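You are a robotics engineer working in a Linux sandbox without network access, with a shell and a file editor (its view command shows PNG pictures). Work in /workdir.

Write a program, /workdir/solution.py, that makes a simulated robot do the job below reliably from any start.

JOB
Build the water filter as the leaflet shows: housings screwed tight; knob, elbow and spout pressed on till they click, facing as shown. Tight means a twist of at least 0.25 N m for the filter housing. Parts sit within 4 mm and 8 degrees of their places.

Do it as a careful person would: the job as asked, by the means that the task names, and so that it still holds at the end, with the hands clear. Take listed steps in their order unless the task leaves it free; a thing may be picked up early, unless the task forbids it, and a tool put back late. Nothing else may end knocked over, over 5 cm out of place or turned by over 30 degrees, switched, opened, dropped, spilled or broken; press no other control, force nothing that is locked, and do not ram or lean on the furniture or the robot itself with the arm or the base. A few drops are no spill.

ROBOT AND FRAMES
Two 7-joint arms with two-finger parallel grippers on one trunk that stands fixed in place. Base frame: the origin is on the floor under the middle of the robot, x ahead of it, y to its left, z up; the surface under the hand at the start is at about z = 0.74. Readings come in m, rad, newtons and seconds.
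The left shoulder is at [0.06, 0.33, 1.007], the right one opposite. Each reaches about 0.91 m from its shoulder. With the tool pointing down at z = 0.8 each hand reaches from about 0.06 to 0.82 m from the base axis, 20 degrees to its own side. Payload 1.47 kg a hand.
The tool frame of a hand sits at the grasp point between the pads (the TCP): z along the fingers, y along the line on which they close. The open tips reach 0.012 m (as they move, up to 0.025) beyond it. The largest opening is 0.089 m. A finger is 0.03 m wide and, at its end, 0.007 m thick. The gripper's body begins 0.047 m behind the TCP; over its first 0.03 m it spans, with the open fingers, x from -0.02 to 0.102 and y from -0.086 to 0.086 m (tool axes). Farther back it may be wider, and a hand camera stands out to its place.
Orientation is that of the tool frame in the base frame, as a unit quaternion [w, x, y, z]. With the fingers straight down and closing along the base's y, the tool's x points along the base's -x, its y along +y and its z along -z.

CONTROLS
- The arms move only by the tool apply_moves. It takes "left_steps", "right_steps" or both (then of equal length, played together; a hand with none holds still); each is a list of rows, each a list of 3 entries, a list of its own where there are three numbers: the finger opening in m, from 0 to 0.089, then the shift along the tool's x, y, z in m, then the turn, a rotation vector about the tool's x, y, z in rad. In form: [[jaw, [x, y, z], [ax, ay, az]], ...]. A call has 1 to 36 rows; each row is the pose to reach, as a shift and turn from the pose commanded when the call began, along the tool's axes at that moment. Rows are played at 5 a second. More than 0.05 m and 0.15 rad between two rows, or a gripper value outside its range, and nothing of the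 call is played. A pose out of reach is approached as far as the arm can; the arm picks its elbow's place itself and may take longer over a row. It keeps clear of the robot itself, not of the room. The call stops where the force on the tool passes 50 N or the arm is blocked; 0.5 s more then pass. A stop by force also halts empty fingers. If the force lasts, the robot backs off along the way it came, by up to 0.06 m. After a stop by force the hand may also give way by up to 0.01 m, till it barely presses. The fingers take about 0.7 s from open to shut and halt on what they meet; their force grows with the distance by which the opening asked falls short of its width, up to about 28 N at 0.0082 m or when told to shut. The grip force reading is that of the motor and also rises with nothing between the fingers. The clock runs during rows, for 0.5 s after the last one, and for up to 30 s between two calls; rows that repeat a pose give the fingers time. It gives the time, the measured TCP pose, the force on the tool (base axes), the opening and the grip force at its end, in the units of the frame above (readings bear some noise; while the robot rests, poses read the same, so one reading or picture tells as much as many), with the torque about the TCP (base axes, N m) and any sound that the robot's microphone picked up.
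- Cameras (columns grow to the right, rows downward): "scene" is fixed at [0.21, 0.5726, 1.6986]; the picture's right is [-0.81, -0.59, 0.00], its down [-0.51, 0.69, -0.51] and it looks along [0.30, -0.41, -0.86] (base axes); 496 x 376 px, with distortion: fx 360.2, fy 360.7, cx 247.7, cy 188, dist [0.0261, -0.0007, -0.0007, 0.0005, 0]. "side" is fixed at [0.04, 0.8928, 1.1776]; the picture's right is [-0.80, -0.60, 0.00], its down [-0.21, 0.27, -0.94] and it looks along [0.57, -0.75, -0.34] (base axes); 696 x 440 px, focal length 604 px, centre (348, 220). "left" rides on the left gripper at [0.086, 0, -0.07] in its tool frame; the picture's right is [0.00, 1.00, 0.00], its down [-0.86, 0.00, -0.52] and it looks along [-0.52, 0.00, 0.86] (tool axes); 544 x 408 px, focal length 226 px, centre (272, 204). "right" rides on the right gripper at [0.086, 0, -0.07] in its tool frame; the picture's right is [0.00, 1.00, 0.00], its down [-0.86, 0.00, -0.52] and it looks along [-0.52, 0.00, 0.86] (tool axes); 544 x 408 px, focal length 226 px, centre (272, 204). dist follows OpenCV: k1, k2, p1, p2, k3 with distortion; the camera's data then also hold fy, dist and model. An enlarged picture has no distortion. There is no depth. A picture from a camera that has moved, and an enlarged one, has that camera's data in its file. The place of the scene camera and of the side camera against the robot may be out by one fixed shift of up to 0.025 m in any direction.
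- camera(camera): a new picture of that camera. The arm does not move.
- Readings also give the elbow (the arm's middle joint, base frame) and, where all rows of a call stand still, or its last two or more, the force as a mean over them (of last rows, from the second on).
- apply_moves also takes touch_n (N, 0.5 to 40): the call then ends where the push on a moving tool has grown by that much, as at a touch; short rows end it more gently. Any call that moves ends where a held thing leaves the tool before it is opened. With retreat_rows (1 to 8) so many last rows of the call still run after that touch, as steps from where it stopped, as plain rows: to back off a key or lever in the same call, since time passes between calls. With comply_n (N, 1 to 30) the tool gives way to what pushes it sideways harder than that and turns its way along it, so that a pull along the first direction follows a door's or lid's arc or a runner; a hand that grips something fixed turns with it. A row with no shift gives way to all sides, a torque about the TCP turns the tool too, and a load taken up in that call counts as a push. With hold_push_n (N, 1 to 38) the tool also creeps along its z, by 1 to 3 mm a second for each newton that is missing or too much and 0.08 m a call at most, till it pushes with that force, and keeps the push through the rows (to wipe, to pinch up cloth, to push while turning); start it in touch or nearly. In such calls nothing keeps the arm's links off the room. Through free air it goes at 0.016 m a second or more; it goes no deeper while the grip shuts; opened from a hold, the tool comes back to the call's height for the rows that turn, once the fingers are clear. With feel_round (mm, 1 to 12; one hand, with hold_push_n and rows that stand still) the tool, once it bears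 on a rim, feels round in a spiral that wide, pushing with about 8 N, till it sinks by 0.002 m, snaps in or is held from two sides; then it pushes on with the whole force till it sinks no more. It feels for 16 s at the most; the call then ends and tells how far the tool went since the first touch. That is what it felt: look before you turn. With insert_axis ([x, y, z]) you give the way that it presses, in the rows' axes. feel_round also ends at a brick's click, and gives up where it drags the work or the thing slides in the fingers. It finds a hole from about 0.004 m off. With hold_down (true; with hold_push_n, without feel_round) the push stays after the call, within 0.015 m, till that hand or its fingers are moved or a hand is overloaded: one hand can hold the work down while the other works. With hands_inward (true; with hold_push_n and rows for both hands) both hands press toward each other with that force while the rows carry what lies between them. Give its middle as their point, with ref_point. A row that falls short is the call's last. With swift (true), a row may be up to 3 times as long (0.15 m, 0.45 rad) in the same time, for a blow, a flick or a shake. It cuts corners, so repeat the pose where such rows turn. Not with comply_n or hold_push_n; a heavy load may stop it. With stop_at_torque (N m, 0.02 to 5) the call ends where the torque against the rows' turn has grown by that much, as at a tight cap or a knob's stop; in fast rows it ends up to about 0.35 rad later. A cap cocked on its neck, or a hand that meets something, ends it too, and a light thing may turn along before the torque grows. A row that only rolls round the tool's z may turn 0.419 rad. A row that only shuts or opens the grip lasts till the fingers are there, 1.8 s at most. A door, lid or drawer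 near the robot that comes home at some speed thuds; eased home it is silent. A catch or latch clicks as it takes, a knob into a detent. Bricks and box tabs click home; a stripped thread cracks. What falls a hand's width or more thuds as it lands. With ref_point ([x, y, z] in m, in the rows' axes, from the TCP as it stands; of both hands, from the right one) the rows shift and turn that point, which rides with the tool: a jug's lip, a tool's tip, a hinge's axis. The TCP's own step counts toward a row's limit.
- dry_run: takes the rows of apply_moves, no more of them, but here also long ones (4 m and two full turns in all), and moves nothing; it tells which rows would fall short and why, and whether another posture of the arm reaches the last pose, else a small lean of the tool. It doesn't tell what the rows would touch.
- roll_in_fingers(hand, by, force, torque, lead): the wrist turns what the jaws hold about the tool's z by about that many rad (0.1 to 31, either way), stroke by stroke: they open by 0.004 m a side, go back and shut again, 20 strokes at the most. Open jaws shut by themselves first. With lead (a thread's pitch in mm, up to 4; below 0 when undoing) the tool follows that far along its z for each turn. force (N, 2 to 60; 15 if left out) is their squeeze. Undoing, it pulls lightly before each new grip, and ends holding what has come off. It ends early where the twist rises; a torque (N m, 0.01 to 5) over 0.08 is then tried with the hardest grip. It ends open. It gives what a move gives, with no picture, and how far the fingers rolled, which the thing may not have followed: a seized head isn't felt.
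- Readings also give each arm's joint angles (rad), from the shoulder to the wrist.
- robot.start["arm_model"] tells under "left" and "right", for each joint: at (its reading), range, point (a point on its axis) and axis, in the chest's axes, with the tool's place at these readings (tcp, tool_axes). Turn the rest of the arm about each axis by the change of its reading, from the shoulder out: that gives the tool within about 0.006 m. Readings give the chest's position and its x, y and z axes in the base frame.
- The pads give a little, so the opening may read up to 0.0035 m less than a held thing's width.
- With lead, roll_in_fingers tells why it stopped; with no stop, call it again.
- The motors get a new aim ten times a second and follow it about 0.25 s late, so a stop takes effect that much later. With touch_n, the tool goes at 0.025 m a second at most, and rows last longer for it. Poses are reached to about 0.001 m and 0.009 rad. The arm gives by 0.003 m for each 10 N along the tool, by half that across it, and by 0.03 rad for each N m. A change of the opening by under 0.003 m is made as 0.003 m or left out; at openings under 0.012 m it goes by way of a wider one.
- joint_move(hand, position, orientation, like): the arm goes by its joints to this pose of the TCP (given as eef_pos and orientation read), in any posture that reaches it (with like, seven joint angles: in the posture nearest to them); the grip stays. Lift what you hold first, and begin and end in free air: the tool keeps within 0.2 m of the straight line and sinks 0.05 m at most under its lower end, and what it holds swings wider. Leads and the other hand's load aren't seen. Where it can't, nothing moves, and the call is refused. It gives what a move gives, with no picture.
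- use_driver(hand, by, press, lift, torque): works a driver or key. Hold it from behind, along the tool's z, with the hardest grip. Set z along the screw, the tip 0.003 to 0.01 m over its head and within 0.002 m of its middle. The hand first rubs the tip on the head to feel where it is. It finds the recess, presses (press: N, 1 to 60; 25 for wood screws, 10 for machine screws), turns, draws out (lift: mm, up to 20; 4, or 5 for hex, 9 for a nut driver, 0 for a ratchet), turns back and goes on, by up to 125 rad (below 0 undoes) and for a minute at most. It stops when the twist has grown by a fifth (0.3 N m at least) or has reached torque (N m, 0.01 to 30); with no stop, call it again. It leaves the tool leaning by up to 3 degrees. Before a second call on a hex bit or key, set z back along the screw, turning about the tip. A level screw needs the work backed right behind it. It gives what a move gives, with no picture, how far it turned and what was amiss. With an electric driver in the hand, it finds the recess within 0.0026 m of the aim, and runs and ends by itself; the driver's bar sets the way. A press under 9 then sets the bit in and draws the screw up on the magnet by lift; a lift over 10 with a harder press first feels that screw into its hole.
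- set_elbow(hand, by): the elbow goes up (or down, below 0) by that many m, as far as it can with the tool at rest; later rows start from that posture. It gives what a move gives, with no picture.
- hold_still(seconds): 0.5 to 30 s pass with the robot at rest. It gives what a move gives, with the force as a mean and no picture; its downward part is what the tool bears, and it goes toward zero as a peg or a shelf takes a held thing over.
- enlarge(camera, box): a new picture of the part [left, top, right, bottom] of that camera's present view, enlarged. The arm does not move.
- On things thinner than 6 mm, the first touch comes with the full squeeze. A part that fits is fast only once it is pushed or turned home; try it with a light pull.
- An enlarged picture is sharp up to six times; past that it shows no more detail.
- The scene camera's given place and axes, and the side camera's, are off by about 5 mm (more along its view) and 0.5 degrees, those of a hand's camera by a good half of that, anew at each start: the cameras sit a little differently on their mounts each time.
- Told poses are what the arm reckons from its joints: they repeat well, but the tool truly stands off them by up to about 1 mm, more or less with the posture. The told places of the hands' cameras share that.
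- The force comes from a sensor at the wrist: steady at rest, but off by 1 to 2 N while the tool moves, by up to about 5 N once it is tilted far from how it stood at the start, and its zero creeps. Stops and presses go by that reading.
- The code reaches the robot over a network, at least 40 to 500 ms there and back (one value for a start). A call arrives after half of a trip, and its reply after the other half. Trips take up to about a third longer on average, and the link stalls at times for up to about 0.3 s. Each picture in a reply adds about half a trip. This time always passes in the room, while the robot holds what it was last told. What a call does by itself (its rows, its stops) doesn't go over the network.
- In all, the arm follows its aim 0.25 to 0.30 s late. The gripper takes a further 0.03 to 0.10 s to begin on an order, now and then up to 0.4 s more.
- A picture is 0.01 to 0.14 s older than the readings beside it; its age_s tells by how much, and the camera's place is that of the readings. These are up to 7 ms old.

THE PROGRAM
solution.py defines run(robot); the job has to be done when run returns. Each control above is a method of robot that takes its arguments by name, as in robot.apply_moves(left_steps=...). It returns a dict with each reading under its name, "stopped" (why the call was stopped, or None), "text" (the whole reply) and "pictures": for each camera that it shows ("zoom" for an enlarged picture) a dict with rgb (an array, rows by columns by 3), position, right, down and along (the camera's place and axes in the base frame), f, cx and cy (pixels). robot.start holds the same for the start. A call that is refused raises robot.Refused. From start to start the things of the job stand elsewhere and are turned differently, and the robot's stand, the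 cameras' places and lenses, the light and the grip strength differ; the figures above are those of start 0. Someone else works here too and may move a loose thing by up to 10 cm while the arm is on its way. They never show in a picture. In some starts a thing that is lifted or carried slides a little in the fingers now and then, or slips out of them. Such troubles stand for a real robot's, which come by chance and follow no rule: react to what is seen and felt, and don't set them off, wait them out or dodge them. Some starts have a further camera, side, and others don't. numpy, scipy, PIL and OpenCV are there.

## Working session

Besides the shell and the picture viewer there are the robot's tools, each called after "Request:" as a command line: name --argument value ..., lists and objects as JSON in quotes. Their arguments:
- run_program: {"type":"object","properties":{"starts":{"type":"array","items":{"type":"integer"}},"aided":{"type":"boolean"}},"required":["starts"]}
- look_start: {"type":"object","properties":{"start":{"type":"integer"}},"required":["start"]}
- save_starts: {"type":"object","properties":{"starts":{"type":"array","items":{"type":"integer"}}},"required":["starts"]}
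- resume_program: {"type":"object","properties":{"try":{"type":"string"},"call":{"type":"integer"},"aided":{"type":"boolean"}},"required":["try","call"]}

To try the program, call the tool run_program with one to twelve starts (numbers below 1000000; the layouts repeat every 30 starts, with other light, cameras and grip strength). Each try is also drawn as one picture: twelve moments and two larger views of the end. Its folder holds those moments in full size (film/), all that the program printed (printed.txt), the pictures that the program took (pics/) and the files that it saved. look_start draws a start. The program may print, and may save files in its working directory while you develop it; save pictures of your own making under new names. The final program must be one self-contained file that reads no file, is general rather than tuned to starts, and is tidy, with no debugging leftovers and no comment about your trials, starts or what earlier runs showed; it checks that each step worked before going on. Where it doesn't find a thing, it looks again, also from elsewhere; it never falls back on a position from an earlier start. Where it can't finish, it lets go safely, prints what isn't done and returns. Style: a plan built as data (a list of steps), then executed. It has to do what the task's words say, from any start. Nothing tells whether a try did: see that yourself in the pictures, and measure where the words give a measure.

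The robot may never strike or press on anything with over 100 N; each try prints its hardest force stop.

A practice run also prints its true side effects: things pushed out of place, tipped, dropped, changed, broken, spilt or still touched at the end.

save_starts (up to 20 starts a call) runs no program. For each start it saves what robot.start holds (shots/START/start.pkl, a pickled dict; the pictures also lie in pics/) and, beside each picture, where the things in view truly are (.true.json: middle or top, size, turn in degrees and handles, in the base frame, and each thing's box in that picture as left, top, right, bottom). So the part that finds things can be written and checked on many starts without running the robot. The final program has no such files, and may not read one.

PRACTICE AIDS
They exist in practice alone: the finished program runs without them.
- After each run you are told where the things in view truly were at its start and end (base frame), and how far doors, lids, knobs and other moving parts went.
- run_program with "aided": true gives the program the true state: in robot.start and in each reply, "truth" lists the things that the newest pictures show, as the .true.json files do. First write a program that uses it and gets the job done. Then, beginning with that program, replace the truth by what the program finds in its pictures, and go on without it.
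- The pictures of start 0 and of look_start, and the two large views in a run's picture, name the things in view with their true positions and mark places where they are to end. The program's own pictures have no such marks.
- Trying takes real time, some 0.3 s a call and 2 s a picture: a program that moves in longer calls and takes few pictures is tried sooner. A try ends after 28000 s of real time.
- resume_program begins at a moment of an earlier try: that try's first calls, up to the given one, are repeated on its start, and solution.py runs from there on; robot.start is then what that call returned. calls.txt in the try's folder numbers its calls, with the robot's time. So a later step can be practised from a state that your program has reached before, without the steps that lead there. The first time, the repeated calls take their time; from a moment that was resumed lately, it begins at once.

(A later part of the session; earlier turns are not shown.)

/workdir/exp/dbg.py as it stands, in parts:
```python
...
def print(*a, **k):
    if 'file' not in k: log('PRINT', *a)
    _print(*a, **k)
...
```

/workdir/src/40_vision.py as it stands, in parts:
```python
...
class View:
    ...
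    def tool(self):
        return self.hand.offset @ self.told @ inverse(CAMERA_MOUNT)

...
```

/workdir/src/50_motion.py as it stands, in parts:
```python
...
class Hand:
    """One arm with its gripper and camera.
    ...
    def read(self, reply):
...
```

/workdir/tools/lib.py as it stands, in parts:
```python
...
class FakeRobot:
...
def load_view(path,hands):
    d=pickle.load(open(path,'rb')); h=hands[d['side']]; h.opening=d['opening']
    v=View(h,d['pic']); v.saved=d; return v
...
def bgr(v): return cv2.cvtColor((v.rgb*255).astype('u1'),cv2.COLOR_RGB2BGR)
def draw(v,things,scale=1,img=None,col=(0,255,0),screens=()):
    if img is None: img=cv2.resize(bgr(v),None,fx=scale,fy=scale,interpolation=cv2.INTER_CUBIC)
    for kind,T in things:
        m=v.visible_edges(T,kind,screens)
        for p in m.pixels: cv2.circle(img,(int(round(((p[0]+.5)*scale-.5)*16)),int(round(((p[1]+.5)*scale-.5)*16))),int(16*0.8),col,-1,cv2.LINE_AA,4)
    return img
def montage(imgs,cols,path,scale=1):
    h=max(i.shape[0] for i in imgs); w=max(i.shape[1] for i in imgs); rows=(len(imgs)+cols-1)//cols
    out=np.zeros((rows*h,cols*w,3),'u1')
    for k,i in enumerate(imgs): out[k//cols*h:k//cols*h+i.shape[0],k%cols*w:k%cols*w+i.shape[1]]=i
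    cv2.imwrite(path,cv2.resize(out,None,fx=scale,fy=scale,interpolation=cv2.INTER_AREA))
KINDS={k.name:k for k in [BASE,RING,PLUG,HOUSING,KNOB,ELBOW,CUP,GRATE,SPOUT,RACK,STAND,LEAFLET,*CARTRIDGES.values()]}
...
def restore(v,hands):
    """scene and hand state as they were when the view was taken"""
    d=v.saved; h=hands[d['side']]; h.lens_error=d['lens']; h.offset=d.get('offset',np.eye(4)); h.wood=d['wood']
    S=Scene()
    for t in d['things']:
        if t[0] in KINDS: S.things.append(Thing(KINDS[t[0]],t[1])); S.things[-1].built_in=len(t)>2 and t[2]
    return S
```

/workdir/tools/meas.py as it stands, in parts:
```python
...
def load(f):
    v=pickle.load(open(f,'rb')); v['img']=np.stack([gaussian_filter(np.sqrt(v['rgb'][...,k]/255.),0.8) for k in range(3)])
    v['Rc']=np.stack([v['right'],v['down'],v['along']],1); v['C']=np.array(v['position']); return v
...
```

```bash
cd /workdir && grep -h -B8 "did not come between" runs/015_start*/log.txt | grep -v PRINT | cut -c1-120 | awk '{print}' | head -120
```

```text
[55 110s] locate v19 sealing ring  sup 0.66 col 0.79 moved [0.2 0.4 0. ] [0. 0. 0.] TRUTH-est [-0.7  0.   0. ] tilt 0 ya
[56 111s]   . l [0.7277 0.0894 0.8567] w18.9 F [-0.2  0.  -0.2] J3 2.3 J7 0.6 
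[57 115s]   . l [0.7279 0.0898 0.7911] w18.9 F [-0.2  0.2  0.6] J3 2.4 J7 0.6 
[58 116s]   . l [0.7279 0.0896 0.787 ] w18.9 F [ 0.1  0.  -0.1] J3 2.4 J7 0.6 
[59 118s]   . l [0.7257 0.0889 0.7842] w18.9 F [ 0.1 -0.2 -0.2] J3 2.4 J7 0.6 
[60 119s]   . l [0.7257 0.0888 0.7843] w18.9 F [0. 0. 0.] J3 2.4 J7 0.6 
[61 120s]   . l [0.7258 0.0888 0.7844] w6.3 F [0.2 0.  0.1] J3 2.4 J7 0.6 
[62 122s]   . l [0.7258 0.0888 0.7844] w18.9 F [-0.1  0.1  0.1] J3 2.4 J7 0.6 
--
[110 221s] locate v32 sealing ring  sup 0.70 col 0.81 moved [-0.2  0.5  0. ] [0. 0. 0.] TRUTH-est [-0.3 -0.5  0. ] tilt 
[111 222s]   . r [ 0.7106 -0.0377  0.8548] w20.1 F [0.3 0.1 0.1] J3 0.6 J7 1.2 
[112 226s]   . r [ 0.7116 -0.0376  0.7886] w20.1 F [0.6 0.2 0.4] J3 0.5 J7 1.3 
[113 227s]   . r [ 0.7118 -0.038   0.7847] w20.1 F [0.  0.2 0.2] J3 0.5 J7 1.3 
[114 229s]   . r [ 0.7104 -0.0375  0.785 ] w20.1 F [0.3 0.2 0.2] J3 0.5 J7 1.3 
[115 230s]   . r [ 0.711  -0.037   0.7839] w20.1 F [ 0.2  0.3 -0.1] J3 0.5 J7 1.3 
[116 231s]   . r [ 0.711  -0.0371  0.7838] w6.0 F [0.2 0.2 0.1] J3 0.5 J7 1.3 
[117 232s]   . r [ 0.711  -0.0371  0.7838] w18.9 F [ 0.2  0.2 -0.1] J3 0.5 J7 1.3 
--
[75 152s] locate v22 sealing ring  sup 0.78 col 0.79 moved [ 0.1 -0.2  0. ] [0. 0. 0.] TRUTH-est [-0.8  0.9  0. ] tilt 0
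[76 153s]   . r [ 0.7526 -0.1269  0.852 ] w18.8 F [-0.3  0.3 -0.2] J3 0.2 J7 -0.2 
[77 158s]   . r [ 0.7517 -0.127   0.7871] w18.8 F [-0.3  0.3 -0.2] J3 0.2 J7 -0.2 
[78 159s]   . r [ 0.7518 -0.1269  0.7836] w18.8 F [-0.5  0.3 -0.4] J3 0.2 J7 -0.2 
[79 161s]   . r [ 0.7526 -0.1264  0.7837] w18.8 F [-0.4  0.2 -0.4] J3 0.2 J7 -0.2 
[80 162s]   . r [ 0.7529 -0.1264  0.7846] w18.8 F [-0.4  0.4 -0.4] J3 0.2 J7 -0.2 
[81 164s]   . r [ 0.7531 -0.1266  0.785 ] w6.8 F [-0.1  0.   0.5] J3 0.2 J7 -0.2 
[82 165s]   . r [ 0.7524 -0.126   0.7844] w18.8 F [-0.6  0.2 -0.2] J3 0.2 J7 -0.2 
--
[75 160s]   . l [0.7195 0.0681 0.8534] w19.6 F [ 0.6 -0.3  0.3] J3 0.8 J7 0.3 
[76 160s] locate v22 sealing ring  sup 0.64 col 0.79 moved [ 0.1 -0.5  0. ] [0. 0. 0.] TRUTH-est [1.3 0.3 0. ] tilt 0 ya
[77 162s]   . l [0.7201 0.0668 0.8535] w19.6 F [ 0.2 -0.5  0.5] J3 0.8 J7 0.3 
[78 165s]   . l [0.7201 0.0681 0.7877] w19.6 F [ 0.4 -0.3  0.5] J3 0.7 J7 0.3 
[79 167s]   . l [0.7195 0.0673 0.7835] w19.6 F [ 0.4 -0.1  0.3] J3 0.7 J7 0.3 
[80 169s]   . l [0.7201 0.0681 0.7844] w19.6 F [ 0.3 -0.2  0.2] J3 0.7 J7 0.3 
[81 170s]   . l [0.7201 0.0679 0.7848] w6.7 F [-0.1 -1.   1. ] J3 0.7 J7 0.3 
[82 172s]   . l [0.7199 0.0679 0.7837] w18.9 F [ 0.3 -0.5  0.3] J3 0.7 J7 0.3 
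--
[92 201s]   . r [ 0.7114 -0.0149  0.8546] w20.0 F [ 0.8 -0.2  0.4] J3 0.4 J7 0.8 
[93 202s]   . r [ 0.7106 -0.0146  0.8548] w20.0 F [ 0.4  0.3 -0.1] J3 0.4 J7 0.8 
[94 202s] locate v25 sealing ring  sup 0.59 col 0.81 moved [ 0.6 -0.3  0. ] [0. 0. 0.] TRUTH-est [0.2 0.2 0. ] tilt 0 ya
[95 204s]   . r [ 0.7116 -0.0153  0.8547] w20.0 F [0.7 0.2 0. ] J3 0.4 J7 0.8 
[96 208s]   . r [ 0.7118 -0.0156  0.7887] w20.0 F [0.5 0.2 0. ] J3 0.4 J7 0.9 
[97 210s]   . r [ 0.7117 -0.0153  0.7846] w20.0 F [ 0.4  0.  -0.3] J3 0.4 J7 0.9 
[98 212s]   . r [ 0.7118 -0.0151  0.7852] w6.7 F [0.1 0.4 1.8] J3 0.3 J7 0.9 
[99 213s]   . r [ 0.7118 -0.0152  0.7841] w18.9 F [ 0.6  0.4 -0.3] J3 0.3 J7 0.9 
--
[79 161s] locate v22 sealing ring  sup 0.68 col 0.79 moved [1.2 0.5 0. ] [0. 0. 0.] TRUTH-est [0.  0.1 0. ] tilt 0 yaw -
[80 163s]   . r [0.6921 0.0557 0.8554] w19.6 F [0.8 0.1 0. ] J3 0.5 J7 0.7 
[81 167s]   . r [0.693  0.0557 0.7887] w19.6 F [0.7 0.  0. ] J3 0.5 J7 0.7 
[82 168s]   . r [0.6932 0.0558 0.7847] w19.6 F [0.7 0.1 0.1] J3 0.5 J7 0.7 
[83 170s]   . r [0.6913 0.0551 0.7843] w19.6 F [0.9 0.1 0.3] J3 0.5 J7 0.7 
[84 172s]   . r [0.693  0.0556 0.7846] w19.6 F [0.8 0.2 0.1] J3 0.5 J7 0.7 
[85 173s]   . r [0.693  0.0556 0.7846] w5.9 F [0.8 0.2 0.1] J3 0.5 J7 0.7 
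[86 174s]   . r [0.693  0.0556 0.7847] w18.9 F [0.8 0.2 0.1] J3 0.5 J7 0.7 
--
[97 200s] locate v25 sealing ring  sup 0.64 col 0.81 moved [1.4 0.5 0. ] [0. 0. 0.] TRUTH-est [-0.7  0.4  0. ] tilt 0 ya
[98 202s]   . r [ 0.7042 -0.0287  0.8542] w18.9 F [0.3 0.1 0. ] J3 0.6 J7 1.2 
[99 206s]   . r [ 0.7038 -0.0289  0.7881] w18.9 F [0.8 0.  0.1] J3 0.6 J7 1.3 
[100 207s]   . r [ 0.704  -0.029   0.7846] w18.9 F [ 0.5  0.  -0.2] J3 0.6 J7 1.3 
[101 209s]   . r [ 0.7046 -0.0295  0.7838] w18.9 F [ 0.5  0.3 -0.2] J3 0.5 J7 1.3 
[102 211s]   . r [ 0.705  -0.0285  0.7845] w18.9 F [ 0.4  0.  -0.3] J3 0.6 J7 1.3 
[103 212s]   . r [ 0.705  -0.0285  0.7844] w5.9 F [ 0.4 -0.1 -0.2] J3 0.6 J7 1.3 
[104 213s]   . r [ 0.705  -0.0285  0.7844] w18.9 F [ 0.5  0.  -0.2] J3 0.6 J7 1.3 
--
[98 177s]   . l [0.7006 0.051  0.8545] w19.6 F [0.7 0.9 0. ] J3 0.7 J7 0.7 
[99 178s]   . l [0.7008 0.0511 0.8543] w19.6 F [0.4 1.1 0. ] J3 0.7 J7 0.7 
[100 178s] locate v25 sealing ring  sup 0.66 col 0.83 moved [ 0.9 -0.6  0. ] [0. 0. 0.] TRUTH-est [0.5 1.1 0. ] tilt 0 y
[101 179s]   . l [0.7019 0.051  0.8545] w19.6 F [0.4 1.1 0.1] J3 0.7 J7 0.7 
[102 183s]   . l [0.7018 0.0507 0.7887] w19.6 F [ 0.9  1.2 -0.1] J3 0.6 J7 0.7 
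[103 184s]   . l [0.702  0.0505 0.7846] w19.6 F [0.3 1.5 0.1] J3 0.6 J7 0.7 
[104 185s]   . l [0.702  0.0506 0.7846] w5.9 F [0.3 1.4 0.2] J3 0.6 J7 0.7 
[105 186s]   . l [0.702  0.0505 0.7846] w18.7 F [0.3 1.4 0.1] J3 0.6 J7 0.7 
--
[99 183s] locate v25 sealing ring  sup 0.66 col 0.81 moved [0.4 1.  0. ] [0. 0. 0.] TRUTH-est [-0.6  0.4  0. ] tilt 0 ya
[100 184s]   . r [0.6938 0.0326 0.8547] w19.5 F [-0.2 -0.1  0.1] J3 0.6 J7 0.7 
[101 188s]   . r [0.6942 0.0323 0.789 ] w19.5 F [-0.1 -0.2  0.1] J3 0.5 J7 0.7 
[102 189s]   . r [0.6941 0.0324 0.7851] w19.5 F [-0.1 -0.2  0.1] J3 0.5 J7 0.7 
[103 191s]   . r [0.6951 0.0325 0.7841] w19.5 F [-0.1 -0.3  0. ] J3 0.5 J7 0.7 
[104 192s]   . r [0.6947 0.0316 0.7842] w19.5 F [-0.2 -0.2  0.1] J3 0.5 J7 0.7 
[105 193s]   . r [0.6949 0.0316 0.7846] w6.1 F [ 0.2 -0.2  0.8] J3 0.5 J7 0.7 
[106 194s]   . r [0.6946 0.0317 0.7842] w18.9 F [-0.1 -0.2  0.1] J3 0.5 J7 0.7 
--
[55 118s] locate v19 sealing ring  sup 0.65 col 0.79 moved [0.1 0.8 0. ] [0. 0. 0.] TRUTH-est [ 0.2 -0.9  0. ] tilt 0 ya
[56 121s]   . l [0.7328 0.1214 0.8541] w20.1 F [0.4 0.4 0.4] J3 2.3 J7 0.6 
[57 124s]   . l [0.7325 0.1212 0.7885] w20.1 F [0.5 0.5 0.5] J3 2.4 J7 0.6 
[58 126s]   . l [0.7325 0.1211 0.7845] w20.1 F [0.3 0.5 0.7] J3 2.4 J7 0.6 
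[59 128s]   . l [0.7318 0.1204 0.7837] w20.1 F [0.5 0.4 0.5] J3 2.4 J7 0.6 
[60 129s]   . l [0.7322 0.1197 0.7847] w20.1 F [0.4 0.6 0.4] J3 2.4 J7 0.6 
[61 131s]   . l [0.7322 0.1196 0.7848] w6.8 F [0.6 0.4 0.7] J3 2.4 J7 0.6 
[62 132s]   . l [0.7322 0.1196 0.7847] w18.9 F [0.5 0.7 0.4] J3 2.4 J7 0.6 
--
[72 157s]   . l [0.7311 0.0769 0.8548] w19.6 F [-0.8  0.6 -0.7] J3 -0.1 J7 -0.3 
[73 157s] locate v22 sealing ring  sup 0.77 col 0.79 moved [0.2 0.3 0. ] [0. 0. 0.] TRUTH-est [ 0.4 -0.7  0. ] tilt 0 ya
[74 158s]   . l [0.7311 0.0769 0.8548] w19.6 F [-0.6  0.4 -0.6] J3 -0.1 J7 -0.3 
[75 162s]   . l [0.7314 0.0772 0.7881] w19.6 F [-0.7  0.3 -0.7] J3 -0.1 J7 -0.4 
[76 164s]   . l [0.7318 0.0771 0.7843] w19.6 F [-0.8  0.4 -0.6] J3 -0.1 J7 -0.4 
[77 165s]   . l [0.7311 0.0758 0.7844] w19.6 F [-0.7  0.4 -0.7] J3 -0.1 J7 -0.4 
[78 166s]   . l [0.7312 0.0756 0.7849] w6.8 F [-0.8  0.   0.4] J3 -0.1 J7 -0.4 
[79 168s]   . l [0.7311 0.0757 0.7846] w18.9 F [-0.6  0.3 -0.5] J3 -0.1 J7 -0.4 
--
[89 208s] locate v25 sealing ring  sup 0.62 col 0.79 moved [0.4 1.1 0. ] [0. 0. 0.] TRUTH-est [ 0.3 -1.2  0. ] tilt 0 ya
[90 210s]   . r [ 0.7126 -0.0092  0.8531] w20.1 F [ 0.1 -0.2 -0.3] J3 0.3 J7 0.5 
[91 214s]   . r [ 0.7122 -0.0083  0.7875] w20.1 F [-0.2 -0.1 -0.4] J3 0.3 J7 0.6 
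[92 215s]   . r [ 0.7119 -0.0086  0.7834] w20.1 F [ 0.1  0.  -0.4] J3 0.3 J7 0.6 
[93 217s]   . r [ 0.7114 -0.0077  0.7843] w20.1 F [ 0.  -0.1 -0.4] J3 0.3 J7 0.6 
[94 219s]   . r [ 0.7121 -0.0067  0.7843] w20.1 F [-0.1 -0.2 -0.5] J3 0.3 J7 0.6 
[95 220s]   . r [ 0.7122 -0.0066  0.7844] w6.0 F [ 0.2 -0.4 -0.3] J3 0.3 J7 0.6 
[96 221s]   . r [ 0.7121 -0.0066  0.7843] w18.9 F [ 0.  -0.5 -0.6] J3 0.3 J7 0.6 
```

```bash
cd /workdir && cat > /tmp/a.py <<'E'
exec(open('/workdir/tools/lib.py').read())
ims=[]
for n,ks in ((0,(23,24)),(1,(20,21)),(3,(20,21))):
    r=FakeRobot(n); hands={s:Hand(r,s) for s in ('left','right')}
    for k in ks:
        v=load_view(f'runs/015_start{n}/v{k:03d}.pkl',hands); ims.append(bgr(v))
montage([ims[i] for i in (0,2,4,1,3,5)],3,'/tmp/m.png',0.8)
print(ims[0].shape)
E
python3 /tmp/a.py
```

```text
(408, 544, 3)
```

View /tmp/m.png

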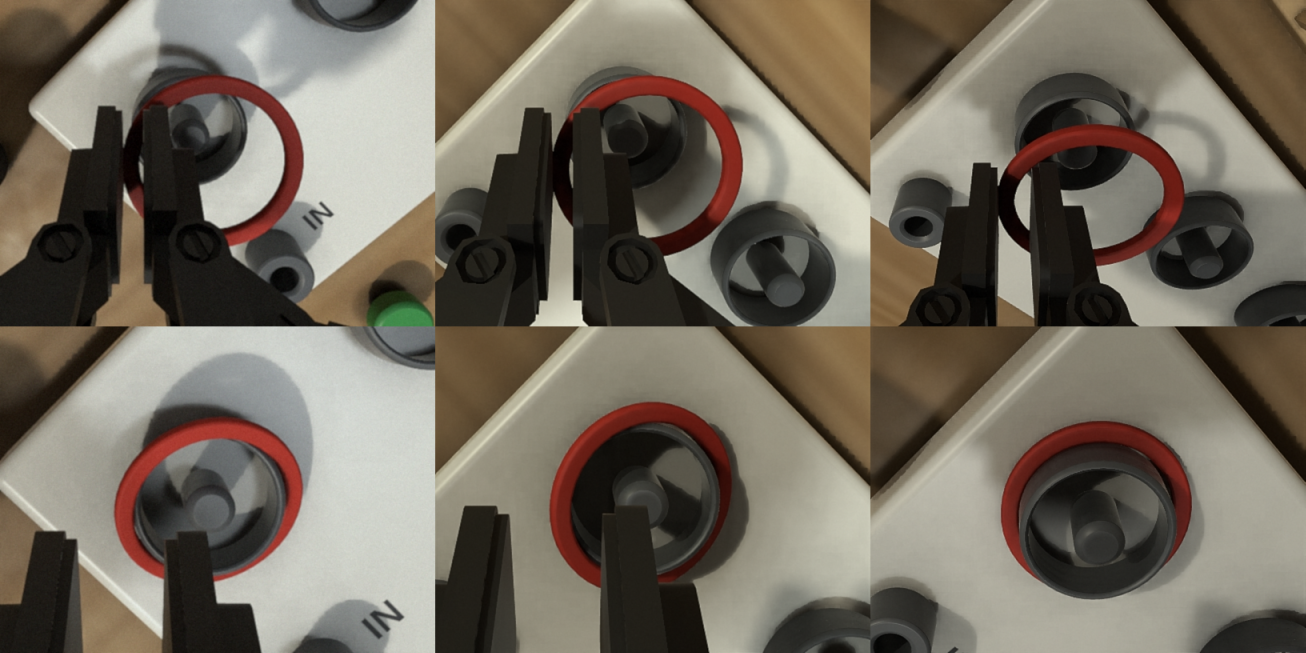

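```bash
cd /workdir && for n in 4 5; do echo == $n; grep -e PRINT -e 'held v' -e 'left the tool' -e claim runs/015_start$n/log.txt | tail -n +6 | cut -c1-170 | sed 's/TRUTH-est/T/; s/stopped in row/row/'; done
```

```text
== 4
[66 140s] held v20 sealing ring True moved [ 0.3 -0.1 -0.3] [ 0.9  0.3 -0. ] T [0.3 0.5 0.2] tilt 1 yaw -137.0
[86 174s] PRINT ring round the middle neck: the sealing ring did not come between the fingers
[93 187s] claim sealing r 0.58 [0.701 0.032 0.753] z1.0 | sealing r 0.53 [ 0.702 -0.054  0.753] z1.0 LEFT []
[104 213s] PRINT ring round the middle neck: the sealing ring did not come between the fingers
[112 235s] claim sealing r 0.57 [ 0.701 -0.052  0.753] z1.0 | sealing r 0.49 [0.702 0.036 0.753] z1.0 LEFT []
[125 262s] held v29 sealing ring True moved [-6.   0.1 -2.5] [ 1. -1. -0.] T [ 1.1 -4.1  7. ] tilt 11 yaw -152.0
[148 307s] held v32 sealing ring False moved [0. 0. 0.] [0. 0. 0.] T [0.7 1.9 8.9] tilt 18 yaw -127.0
[148 307s] PRINT ring round the right neck: the sealing ring has turned in the fingers
[158 326s] claim sealing r 0.73 [0.415 0.182 0.742] z1.0 LEFT []
[171 355s] held v36 sealing ring True moved [-0.5  0.2 -0.2] [-0.5  4.7  0. ] T [0.9 1.1 1.5] tilt 0 yaw -146.0
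[193 395s] held v39 white cartridge True moved [0.3 0.  0. ] [-0.  0. -0.] T [0.5 1.4 0.4] tilt 0 yaw 14.0
[214 434s] held v42 black cartridge True moved [-0.9 -0.1  0. ] [ 0.1 -0.7  0. ] T [0.9 0.4 0.5] tilt 0 yaw -178.0
[235 469s] held v45 blue cartridge True moved [-1.  0. -0.] [-0.1 -0.7 -0. ] T [ 0.5  1.4 -0.1] tilt 0 yaw -21.0
[257 507s] held v48 end plug True moved [-1.1  0.   0.1] [-0.  1.  0.] T [1.1 1.3 1.2] tilt 1 yaw -160.0
[279 545s] held v51 end plug True moved [ 0.5  0.2 -0. ] [ 0.1 -2.6  0. ] T [-0.2  1.3  0.5] tilt 1 yaw 53.0
[300 582s] held v54 end plug True moved [-0.6  0.1  0. ] [ 0.  -2.4  0. ] T [1.  0.9 0.7] tilt 0 yaw 32.0
[312 605s] PRINT housing screwed onto the left neck: the filter housing is not where it was
[320 623s] claim filter ho 0.78 [ 0.445 -0.461  0.767] z-0.0 LEFT []
[333 648s] held v60 filter housing True moved [ 0.8  0.1 -0. ] [-0.3 -0.2  0.2] T [-1.2  0.4  0.6] tilt 1 yaw 29.0
[350 684s] held v62 filter housing True moved [-0.5 -0.1  0. ] [0.  0.6 0. ] T [0.5 0.6 0.6] tilt 0 yaw -136.0
[379 830s] held v65 filter housing False moved [0. 0. 0.] [0. 0. 0.] T [-0.   0.1 -0.3] tilt 0 yaw 30.0
[379 830s] PRINT housing screwed onto the middle neck: the filter housing has turned in the fingers
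[389 849s] claim filter ho 0.67 [ 0.384 -0.045  0.789] z1.0 | filter ho 0.66 [ 0.384 -0.045  0.789] z1.0 LEFT []
[404 882s] held v69 filter housing True moved [-1.4  0.1  0. ] [-0.   0.6 -0. ] T [0.8 1.  0.4] tilt 0 yaw 45.0
[432 1030s] held v72 filter housing True moved [ 0.1 -0.3 -0.1] [-0.1  0.2  0.1] T [-0.1 -0.   0.9] tilt 0 yaw 95.0
[448 1059s] held v74 filter housing True moved [-0.4  0.   0. ] [ 0.1  0.2 -0. ] T [0.2 1.4 0.1] tilt 0 yaw -9.0
[475 1202s] held v77 tap knob True moved [-0.8 -0.1 -0. ] [-0.1  0.2  0. ] T [ 1.3 -1.2  0.3] tilt 0 yaw 165.0
[499 1246s] PRINT elbow pressed into the inlet: the right hand met something
[515 1275s] held v81 inlet elbow True moved [-2.  -0.  -0.2] [-0.2 -2.7  0.4] T [-1.2  0.3  0.9] tilt 0 yaw 91.0
[537 1322s] held v83 inlet elbow True moved [-0.8  0.  -0.1] [-1.  -0.9 -1.1] T [-0.3  0.5  0.4] tilt 2 yaw -89.0
[573 1391s] held v86 drip cup True moved [-1.4  0.2 -0. ] [-0.5 -0.7 -0. ] T [-0.3 -0.2  0.6] tilt 0 yaw -55.0
[595 1433s] held v89 drip grate True moved [-1.6  0.1 -0. ] [ 0.1 -0.3 -0. ] T [-0.5  0.1  0.9] tilt 0 yaw 135.0
[617 1473s]   . r [ 0.6033 -0.1314  0.9507] w0.0 F [ 1.  -0.7 -0.2] J3 0.4 J7 0.4 row 1 (right hand): the held thing left the tool; the commanded pose is now t
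[618 1474s] PRINT spout pressed into the outlet: the spout slipped out of the fingers
== 5
[65 128s] held v20 sealing ring True moved [ 0.8 -0.1  0.1] [ 0.3 -0.1 -0. ] T [0.8 0.1 0.1] tilt 0 yaw -14.0
[87 160s] held v23 sealing ring True moved [ 0.6 -0.1 -0.2] [-0.4 -0.2 -0. ] T [ 0.  -0.1  1. ] tilt 1 yaw -59.0
[105 186s] PRINT ring round the right neck: the sealing ring did not come between the fingers
[113 204s] claim sealing r 0.63 [0.709 0.074 0.753] z1.0 LEFT []
[120 219s] PRINT ring round the right neck: the left hand met something
[135 239s] held v30 sealing ring True moved [-5.   0.6 -7.7] [-0.5  2.8 -0. ] T [ 3.6 -2.3  3. ] tilt 13 yaw -157.0
[154 266s] held v33 white cartridge True moved [-0.5 -0.1  0. ] [-0.3 -0.4 -0. ] T [0.8 1.2 0.3] tilt 0 yaw -150.0
[175 298s] held v36 black cartridge True moved [-1.   0.2  4.7] [ 0.1 -0.4 -0. ] T [0.9 1.2 1.1] tilt 0 yaw -105.0
[196 349s] held v39 blue cartridge True moved [ 0.3 -0.2 -0. ] [-0.1 -0.4 -0. ] T [-0.3 -0.3 -0.1] tilt 0 yaw -51.0
[217 383s] held v42 end plug True moved [-0.7 -0.   0. ] [-0.   1.5  0. ] T [0.9 1.2 0.7] tilt 1 yaw -111.0
[238 413s] held v45 end plug True moved [-0.4 -0.   0. ] [-0.   1.5  0. ] T [1.5 1.7 0.4] tilt 0 yaw 67.0
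[260 446s] held v48 end plug True moved [-0.8 -0.2  0.1] [-0.  2.  0.] T [ 1.2  1.9 -0.1] tilt 1 yaw 133.0
[282 487s] held v51 filter housing True moved [-4.6 -0.1 -5.5] [-0.2 -2.   0.1] T [-0.2  0.  -5.6] tilt 2 yaw 24.0
[302 525s] held v53 filter housing True moved [-0.3  0.3 -0.6] [-0.1  0.4 -0. ] T [ 0.3  1.  -0.1] tilt 0 yaw -126.0
[331 671s] held v56 filter housing True moved [ -6.6   0.1 -11.2] [-0.  1.  0.] T [ -0.3   0.9 -11.9] tilt 0 yaw 30.0
[339 681s] held v57 filter housing True moved [ 0.1 -0.   0. ] [ 0.   0.2 -0. ] T [  0.7   0.8 -11.7] tilt 1 yaw 30.0
[347 690s] held v58 filter housing True moved [ 0.  -0.   0.1] [-0.1 -0.4  0.1] T [ -0.1   0.6 -11.3] tilt 1 yaw 30.0
[350 695s] PRINT housing screwed onto the middle neck: the filter housing does not go in
[362 720s] claim filter ho 0.63 [ 0.386 -0.     0.789] z1.0 | filter ho 0.63 [ 0.386 -0.     0.789] z1.0 LEFT []
[375 749s] held v62 filter housing True moved [-1.5 -0.1  0. ] [-0.  -0.9  0. ] T [-0.1  0.5  0.2] tilt 0 yaw 60.0
[403 890s] held v65 filter housing True moved [ 0.  -0.3  0. ] [-0.   0.4  0.2] T [-0.2  1.   0.7] tilt 92 yaw -122.0
[425 930s] held v67 filter housing True moved [-0.5  0.3  1.1] [-0.3 -0.5  0.2] T [-0.1  0.5  1.4] tilt 1 yaw 15.0
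[444 962s] held v69 filter housing True moved [-2.3 -0.1  3.8] [ 0.  -1.1  0. ] T [-0.2 -1.   4.4] tilt 0 yaw -150.0
[474 1109s] held v72 tap knob True moved [-0.3 -0.   0. ] [-0.  -0.7 -0. ] T [-0.3 -1.   0.6] tilt 0 yaw 93.0
[510 1173s] held v75 inlet elbow True moved [-0.7 -0.1 -0.1] [ 0.1 -0.5 -0.5] T [ 0.3 -0.1  0.7] tilt 90 yaw -140.0
[530 1213s] held v77 inlet elbow True moved [ 0.2 -0.  -0. ] [-0.1 -0.5 -0.3] T [ 0.6 -0.4  0.7] tilt 0 yaw 15.0
[552 1272s] held v79 inlet elbow True moved [ 0.1 -0.1  0.1] [0.  0.4 0.1] T [0.2 1.6 0.3] tilt 0 yaw -90.0
[584 1322s] held v82 drip cup True moved [-0.7 -0.1 -0. ] [-0.3 -0.3  0. ] T [0.3 0.6 0.7] tilt 0 yaw 68.0
[606 1364s] held v85 drip grate True moved [-1.  0. -0.] [-0.2 -0.   0. ] T [0.4 0.2 0.1] tilt 0 yaw -66.0
[627 1399s] held v88 spout True moved [ 0.7 -0.   6.2] [-0.   2.1  0.2] 
[662 1452s] PRINT spout pressed into the outlet: the spout did not click
[667 1456s] PRINT spout pressed into the outlet: the spout is not where it was
```

```bash
cd /workdir && for n in 4 5; do echo == $n; awk '/TAKE.*spout/{f=1} f' runs/015_start$n/log.txt | head -52 | cut -c1-150; done; python3 - <<'E'
import json,glob
for t in json.load(open('/workdir/shots/0/pics/000_scene.true.json')) if glob.glob('/workdir/shots/0/pics/000_scene.true.json') else []:
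    print(t if not isinstance(t,dict) else {k:t[k] for k in t if k!='box'})
E
```

```text
== 4
[605 1450s] TAKE [ 0.585 -0.338  0.831] spout r c0.7 g0.0 w9 p-10 [yaw-179 lean9>yaw-179 lean9] to [ 0.6   -0.131  0.787]
[606 1455s]   . l [0.329  0.5198 1.0511] w63.7 F [ 0.4 -0.5 -0.5] J3 -0.2 J7 -1.8 
[607 1458s]   . r [ 0.6219 -0.3373  0.9586] w34.3 F [ 0.5 -0.9 -0.6] J3 0.4 J7 0.1 
[608 1459s]   . r [ 0.622  -0.3373  0.9587] w34.3 F [ 0.4 -1.  -0.4] J3 0.4 J7 0.1 
[609 1459s] locate v91 spout  sup 0.76 col 0.61 moved [-0.1 -0.4  0. ] [0.  0.  0.3] 
[610 1461s]   . r [ 0.622  -0.3373  0.9586] w34.3 F [ 0.5 -1.  -0.4] J3 0.4 J7 0.1 
[611 1464s]   . r [ 0.6217 -0.3376  0.8926] w34.3 F [ 0.8 -1.  -0.7] J3 0.4 J7 0.1 
[612 1466s]   . r [ 0.6221 -0.3372  0.8894] w34.3 F [ 0.5 -1.1 -0.3] J3 0.4 J7 0.1 
[613 1467s]   . r [ 0.6228 -0.3378  0.8885] w34.3 F [ 0.4 -1.  -0.4] J3 0.4 J7 0.1 
[614 1469s]   . r [ 0.6228 -0.3378  0.8885] w9.5 F [ 0.4 -0.9 -0.3] J3 0.4 J7 0.1 
[615 1470s]   . r [ 0.6227 -0.3376  0.923 ] w9.5 F [ 0.5 -1.  -2.5] J3 0.4 J7 0.1 
[616 1472s]   . r [ 0.604  -0.1316  0.9626] w7.7 F [-0.6 -3.1  9.7] J3 0.4 J7 0.5 
[617 1473s]   . r [ 0.6033 -0.1314  0.9507] w0.0 F [ 1.  -0.7 -0.2] J3 0.4 J7 0.4 stopped in row 1 (right hand): the held thing left the tool; the com
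[618 1474s]   . r [ 0.6033 -0.1314  0.9507] w19.9 F [ 0.4 -1.1 -0.3] J3 0.4 J7 0.4 
[618 1474s] PRINT spout pressed into the outlet: the spout slipped out of the fingers
[619 1475s]   . r [ 0.6033 -0.1314  0.9507] w19.9 F [ 0.5 -1.1 -0.3] J3 0.4 J7 0.4 
[620 1476s]   . l [0.329  0.5197 1.0511] w63.7 F [ 0.6 -0.4 -0.4] J3 -0.2 J7 -1.8 
[621 1481s]   . r [ 0.4942 -0.2211  0.9784] w88.9 F [ 0.5 -1.   0.1] J3 0.5 J7 -2.2 
[623 1483s]   . r [ 0.6397 -0.1463  0.9703] w88.9 F [ 0.5 -1.4  0.5] J3 0.5 J7 -1.7 
== 5
[614 1376s] TAKE [ 0.626 -0.235  0.831] spout r c1.4 g0.0 w9 p-10 [yaw-179 lean9>yaw-179 lean9] to [ 0.6   -0.031  0.787]
[615 1380s]   . l [0.3329 0.521  1.0489] w63.6 F [ 0.9 -0.3 -0.4] J3 -0.0 J7 -1.8 
[616 1384s]   . r [ 0.6633 -0.2365  0.9597] w34.1 F [ 0.1 -0.2  0.3] J3 0.4 J7 0.2 
[617 1386s]   . r [ 0.6637 -0.2353  0.9584] w34.1 F [-0.1  0.   0.2] J3 0.4 J7 0.3 
[618 1386s] locate v87 spout  sup 0.78 col 0.60 moved [-0.3 -0.1  0. ] [0.  0.  0.1] 
[619 1387s]   . r [ 0.6637 -0.2354  0.9585] w34.1 F [ 0.  -0.2  0.2] J3 0.4 J7 0.2 
[620 1391s]   . r [ 0.6634 -0.2354  0.8925] w34.1 F [-0.1  0.   0.3] J3 0.4 J7 0.3 
[621 1392s]   . r [ 0.6637 -0.2351  0.8884] w34.1 F [ 0.  -0.2  0.2] J3 0.4 J7 0.3 
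[622 1394s]   . r [ 0.6626 -0.2352  0.8887] w34.1 F [0.  0.  0.1] J3 0.4 J7 0.3 
[623 1395s]   . r [ 0.6626 -0.2352  0.8887] w9.7 F [ 0.  -0.1  0. ] J3 0.4 J7 0.3 
[624 1396s]   . r [ 0.6623 -0.2352  0.9238] w9.7 F [ 0.1 -0.1 -0.8] J3 0.4 J7 0.3 
[625 1398s]   . r [ 0.6035 -0.0303  0.9503] w9.7 F [ 0.1  0.1 -0.7] J3 0.4 J7 0.6 
[626 1399s]   . r [ 0.6034 -0.0303  0.95  ] w9.7 F [ 0.1  0.  -0.5] J3 0.4 J7 0.6 
[627 1399s] locate v88 spout HELD sup 0.73 col 0.33 moved [ 0.5  0.  -4.8] [ 0. -2. -0.] 
[627 1399s] held v88 spout True moved [ 0.7 -0.   6.2] [-0.   2.1  0.2] 
[627 1399s] locate v88 base  sup 0.51 col 0.51 moved [0.1 0.5 0. ] [0. 0. 0.] 
[628 1401s]   . r [ 0.6065 -0.0304  0.9546] w9.7 F [ 0.   0.  -0.7] J3 0.4 J7 0.6 
[629 1403s]   . r [ 0.6065 -0.03    0.9348] w9.7 F [ 0.2  0.  -0.9] J3 0.4 J7 0.6 
[630 1405s]   . r [ 0.6071 -0.0299  0.928 ] w9.7 F [-0.1  0.   0.3] J3 0.4 J7 0.6 stopped in row 8 (right hand): TOUCH; the commanded pose now lies on
[631 1423s]   . r [ 0.6065 -0.0299  0.9266] w9.7 F [-0.1 -0.6  7.4] J3 0.4 J7 0.6  the right tool went since the first touch: [-0.0005, 0.0001, -0.001
[631 1423s] LOWERED spout True [ 0.1  0.4 10.8]
[632 1424s]   . r [ 0.607  -0.0297  0.9265] w9.7 F [-0.6 -1.1  9.6] J3 0.4 J7 0.6 
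[633 1424s]   . r [ 0.6067 -0.0299  0.9265] w9.7 F [-0.7 -0.6 10.3] J3 0.4 J7 0.6 
[634 1425s]   . r [ 0.6067 -0.0296  0.9265] w9.7 F [-0.7 -1.2 12. ] J3 0.4 J7 0.6 
[635 1426s]   . r [ 0.6067 -0.0298  0.9265] w9.7 F [-1.  -0.9 13.1] J3 0.4 J7 0.6 
[636 1427s]   . r [ 0.6067 -0.0293  0.9265] w9.7 F [-1.2 -1.6 14.7] J3 0.4 J7 0.6 
[637 1428s]   . r [ 0.6067 -0.0296  0.9265] w9.7 F [-1.6 -1.5 17. ] J3 0.4 J7 0.6 
[638 1429s]   . r [ 0.6067 -0.0296  0.9265] w9.7 F [-1.9 -1.6 18.5] J3 0.4 J7 0.6 
[639 1430s]   . r [ 0.6069 -0.0295  0.9265] w9.7 F [-2.  -1.7 19.8] J3 0.4 J7 0.6 
[640 1430s]   . r [ 0.6074 -0.0295  0.9264] w9.7 F [-1.7 -1.8 20.8] J3 0.4 J7 0.6 
[641 1431s]   . r [ 0.6074 -0.0292  0.9264] w9.7 F [-1.6 -2.  21.9] J3 0.4 J7 0.6 
[642 1432s]   . r [ 0.607  -0.0291  0.9199] w9.7 F [-1.2 -1.3 15.9] J3 0.4 J7 0.6 
[643 1433s]   . r [ 0.6071 -0.0293  0.9199] w9.7 F [-1.6 -1.6 17.6] J3 0.4 J7 0.6 
[644 1434s]   . r [ 0.6071 -0.0294  0.9199] w9.7 F [-2.  -2.  20.1] J3 0.4 J7 0.6 
[645 1435s]   . r [ 0.6068 -0.0292  0.9198] w9.7 F [-1.5 -2.2 21.1] J3 0.4 J7 0.6 
[646 1436s]   . r [ 0.6069 -0.0292  0.9197] w9.7 F [-1.5 -2.3 22.3] J3 0.4 J7 0.6 
[647 1437s]   . r [ 0.6073 -0.029   0.919 ] w9.7 F [-1.2 -2.3 22.5] J3 0.4 J7 0.6 
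[648 1438s]   . r [ 0.6075 -0.0293  0.918 ] w9.7 F [-1.3 -2.3 22.5] J3 0.4 J7 0.6 
[649 1438s]   . r [ 0.6075 -0.0294  0.9136] w9.7 F [-0.8 -2.3 18.7] J3 0.4 J7 0.6 
[650 1439s]   . r [ 0.6076 -0.0295  0.9136] w9.7 F [-1.4 -2.1 19.8] J3 0.4 J7 0.6 
[651 1440s]   . r [ 0.6077 -0.0295  0.9135] w9.7 F [-1.4 -2.5 22.1] J3 0.4 J7 0.6 
[652 1441s]   . r [ 0.6075 -0.0292  0.9126] w9.7 F [-1.3 -2.5 22.2] J3 0.4 J7 0.6 
[653 1442s]   . r [ 0.6075 -0.0295  0.9116] w9.7 F [-1.2 -2.6 22.3] J3 0.4 J7 0.6 
[654 1443s]   . r [ 0.6075 -0.0295  0.9106] w9.7 F [-1.1 -2.5 22.5] J3 0.4 J7 0.6 
[655 1444s]   . r [ 0.6079 -0.0294  0.9093] w9.7 F [-0.7 -2.4 22.3] J3 0.4 J7 0.6 
[656 1445s]   . r [ 0.6074 -0.0296  0.9081] w9.7 F [-1.1 -2.6 22.5] J3 0.4 J7 0.6 
[657 1446s]   . r [ 0.6073 -0.0294  0.9068] w9.7 F [-1.3 -2.4 22. ] J3 0.4 J7 0.6 
[658 1446s]   . r [ 0.6071 -0.0293  0.9049] w9.7 F [-1.3 -2.3 21.1] J3 0.4 J7 0.6 
[659 1447s]   . r [ 0.6073 -0.0293  0.9045] w9.7 F [-1.5 -2.4 22.3] J3 0.4 J7 0.6 
[660 1449s]   . r [ 0.6069 -0.0297  0.9045] w9.7 F [ 1.  -0.1  7.1] J3 0.4 J7 0.6 
[661 1450s]   . r [ 0.6067 -0.0297  0.9045] w18.5 F [ 0.   0.3 -0.1] J3 0.4 J7 0.6 
[662 1452s]   . r [ 0.6053 -0.03    0.9709] w18.5 F [ 0.   0.1 -0.2] J3 0.4 J7 0.6 
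time_s
things
```

```bash
cd /workdir && cat > /tmp/a.py <<'E'
exec(open('/workdir/tools/lib.py').read())
ims=[]
for n,ks in ((5,(87,88)),(2,(85,86)),(4,(92,93))):
    r=FakeRobot(n); hands={s:Hand(r,s) for s in ('left','right')}
    for k in ks:
        v=load_view(f'runs/015_start{n}/v{k:03d}.pkl',hands); S=restore(v,hands)
        ims.append(bgr(v))
montage([ims[i] for i in (0,2,4,1,3,5)],3,'/tmp/m.png',0.9)
print(ims[0].shape)
import json
for t in json.load(open('/workdir/shots/0/pics/000_scene.true.json'))['things']: print({k:t[k] for k in t if k in('name','size')})
E
python3 /tmp/a.py
```

```text
(408, 544, 3)
{'name': 'sealing ring', 'size': [0.056, 0.056, 0.004]}
{'name': 'white cartridge', 'size': [0.035, 0.035, 0.074]}
{'name': 'end plug', 'size': [0.03, 0.03, 0.018]}
{'name': 'sealing ring', 'size': [0.056, 0.056, 0.004]}
{'name': 'black cartridge', 'size': [0.035, 0.035, 0.074]}
{'name': 'end plug', 'size': [0.03, 0.03, 0.018]}
{'name': 'sealing ring', 'size': [0.056, 0.056, 0.004]}
{'name': 'blue cartridge', 'size': [0.035, 0.035, 0.074]}
{'name': 'end plug', 'size': [0.03, 0.03, 0.018]}
{'name': 'drip cup', 'size': [0.056, 0.056, 0.02]}
{'name': 'drip grate', 'size': [0.056, 0.056, 0.015]}
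{'name': 'filter housing', 'size': [0.057, 0.057, 0.098]}
{'name': 'filter housing', 'size': [0.057, 0.057, 0.098]}
{'name': 'filter housing', 'size': [0.057, 0.057, 0.098]}
{'name': 'tap knob', 'size': [0.028, 0.028, 0.019]}
{'name': 'inlet elbow', 'size': [0.04, 0.019, 0.042]}
```

View /tmp/m.png

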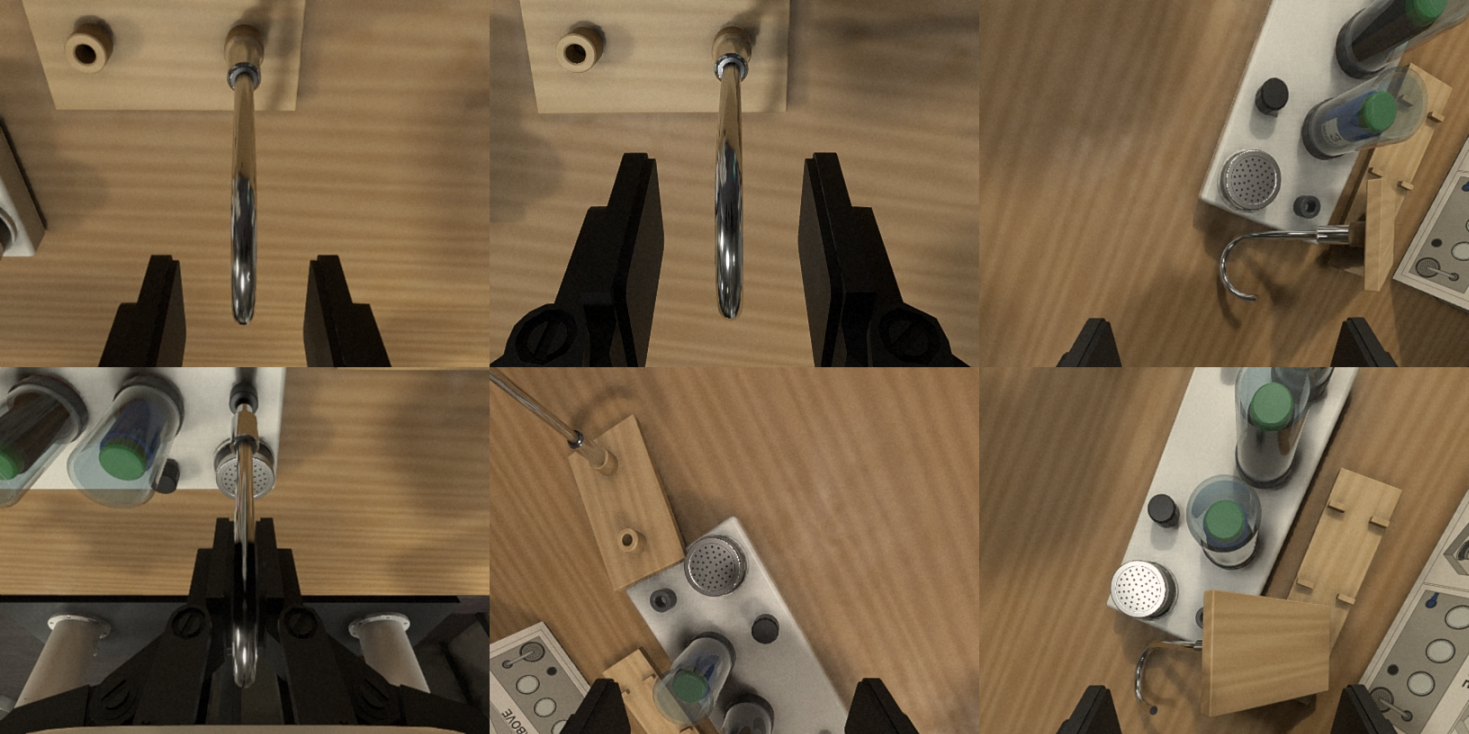

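```bash
cd /workdir
cat > /tmp/a.py <<'E'
exec(open('/workdir/tools/lib.py').read())
ims=[]
for n,k in ((2,47),(4,65),(5,56),(5,69),(2,73),(2,75)):
    r=FakeRobot(n); hands={s:Hand(r,s) for s in ('left','right')}
    v=load_view(f'runs/015_start{n}/v{k:03d}.pkl',hands); S=restore(v,hands)
    d=v.saved
    ims.append(draw(v,[(KINDS[d['held']],v.tool@d['hold'])]))
montage(ims,3,'/tmp/m.png',0.9)
E
python3 /tmp/a.py
```

```text
(no output)
```

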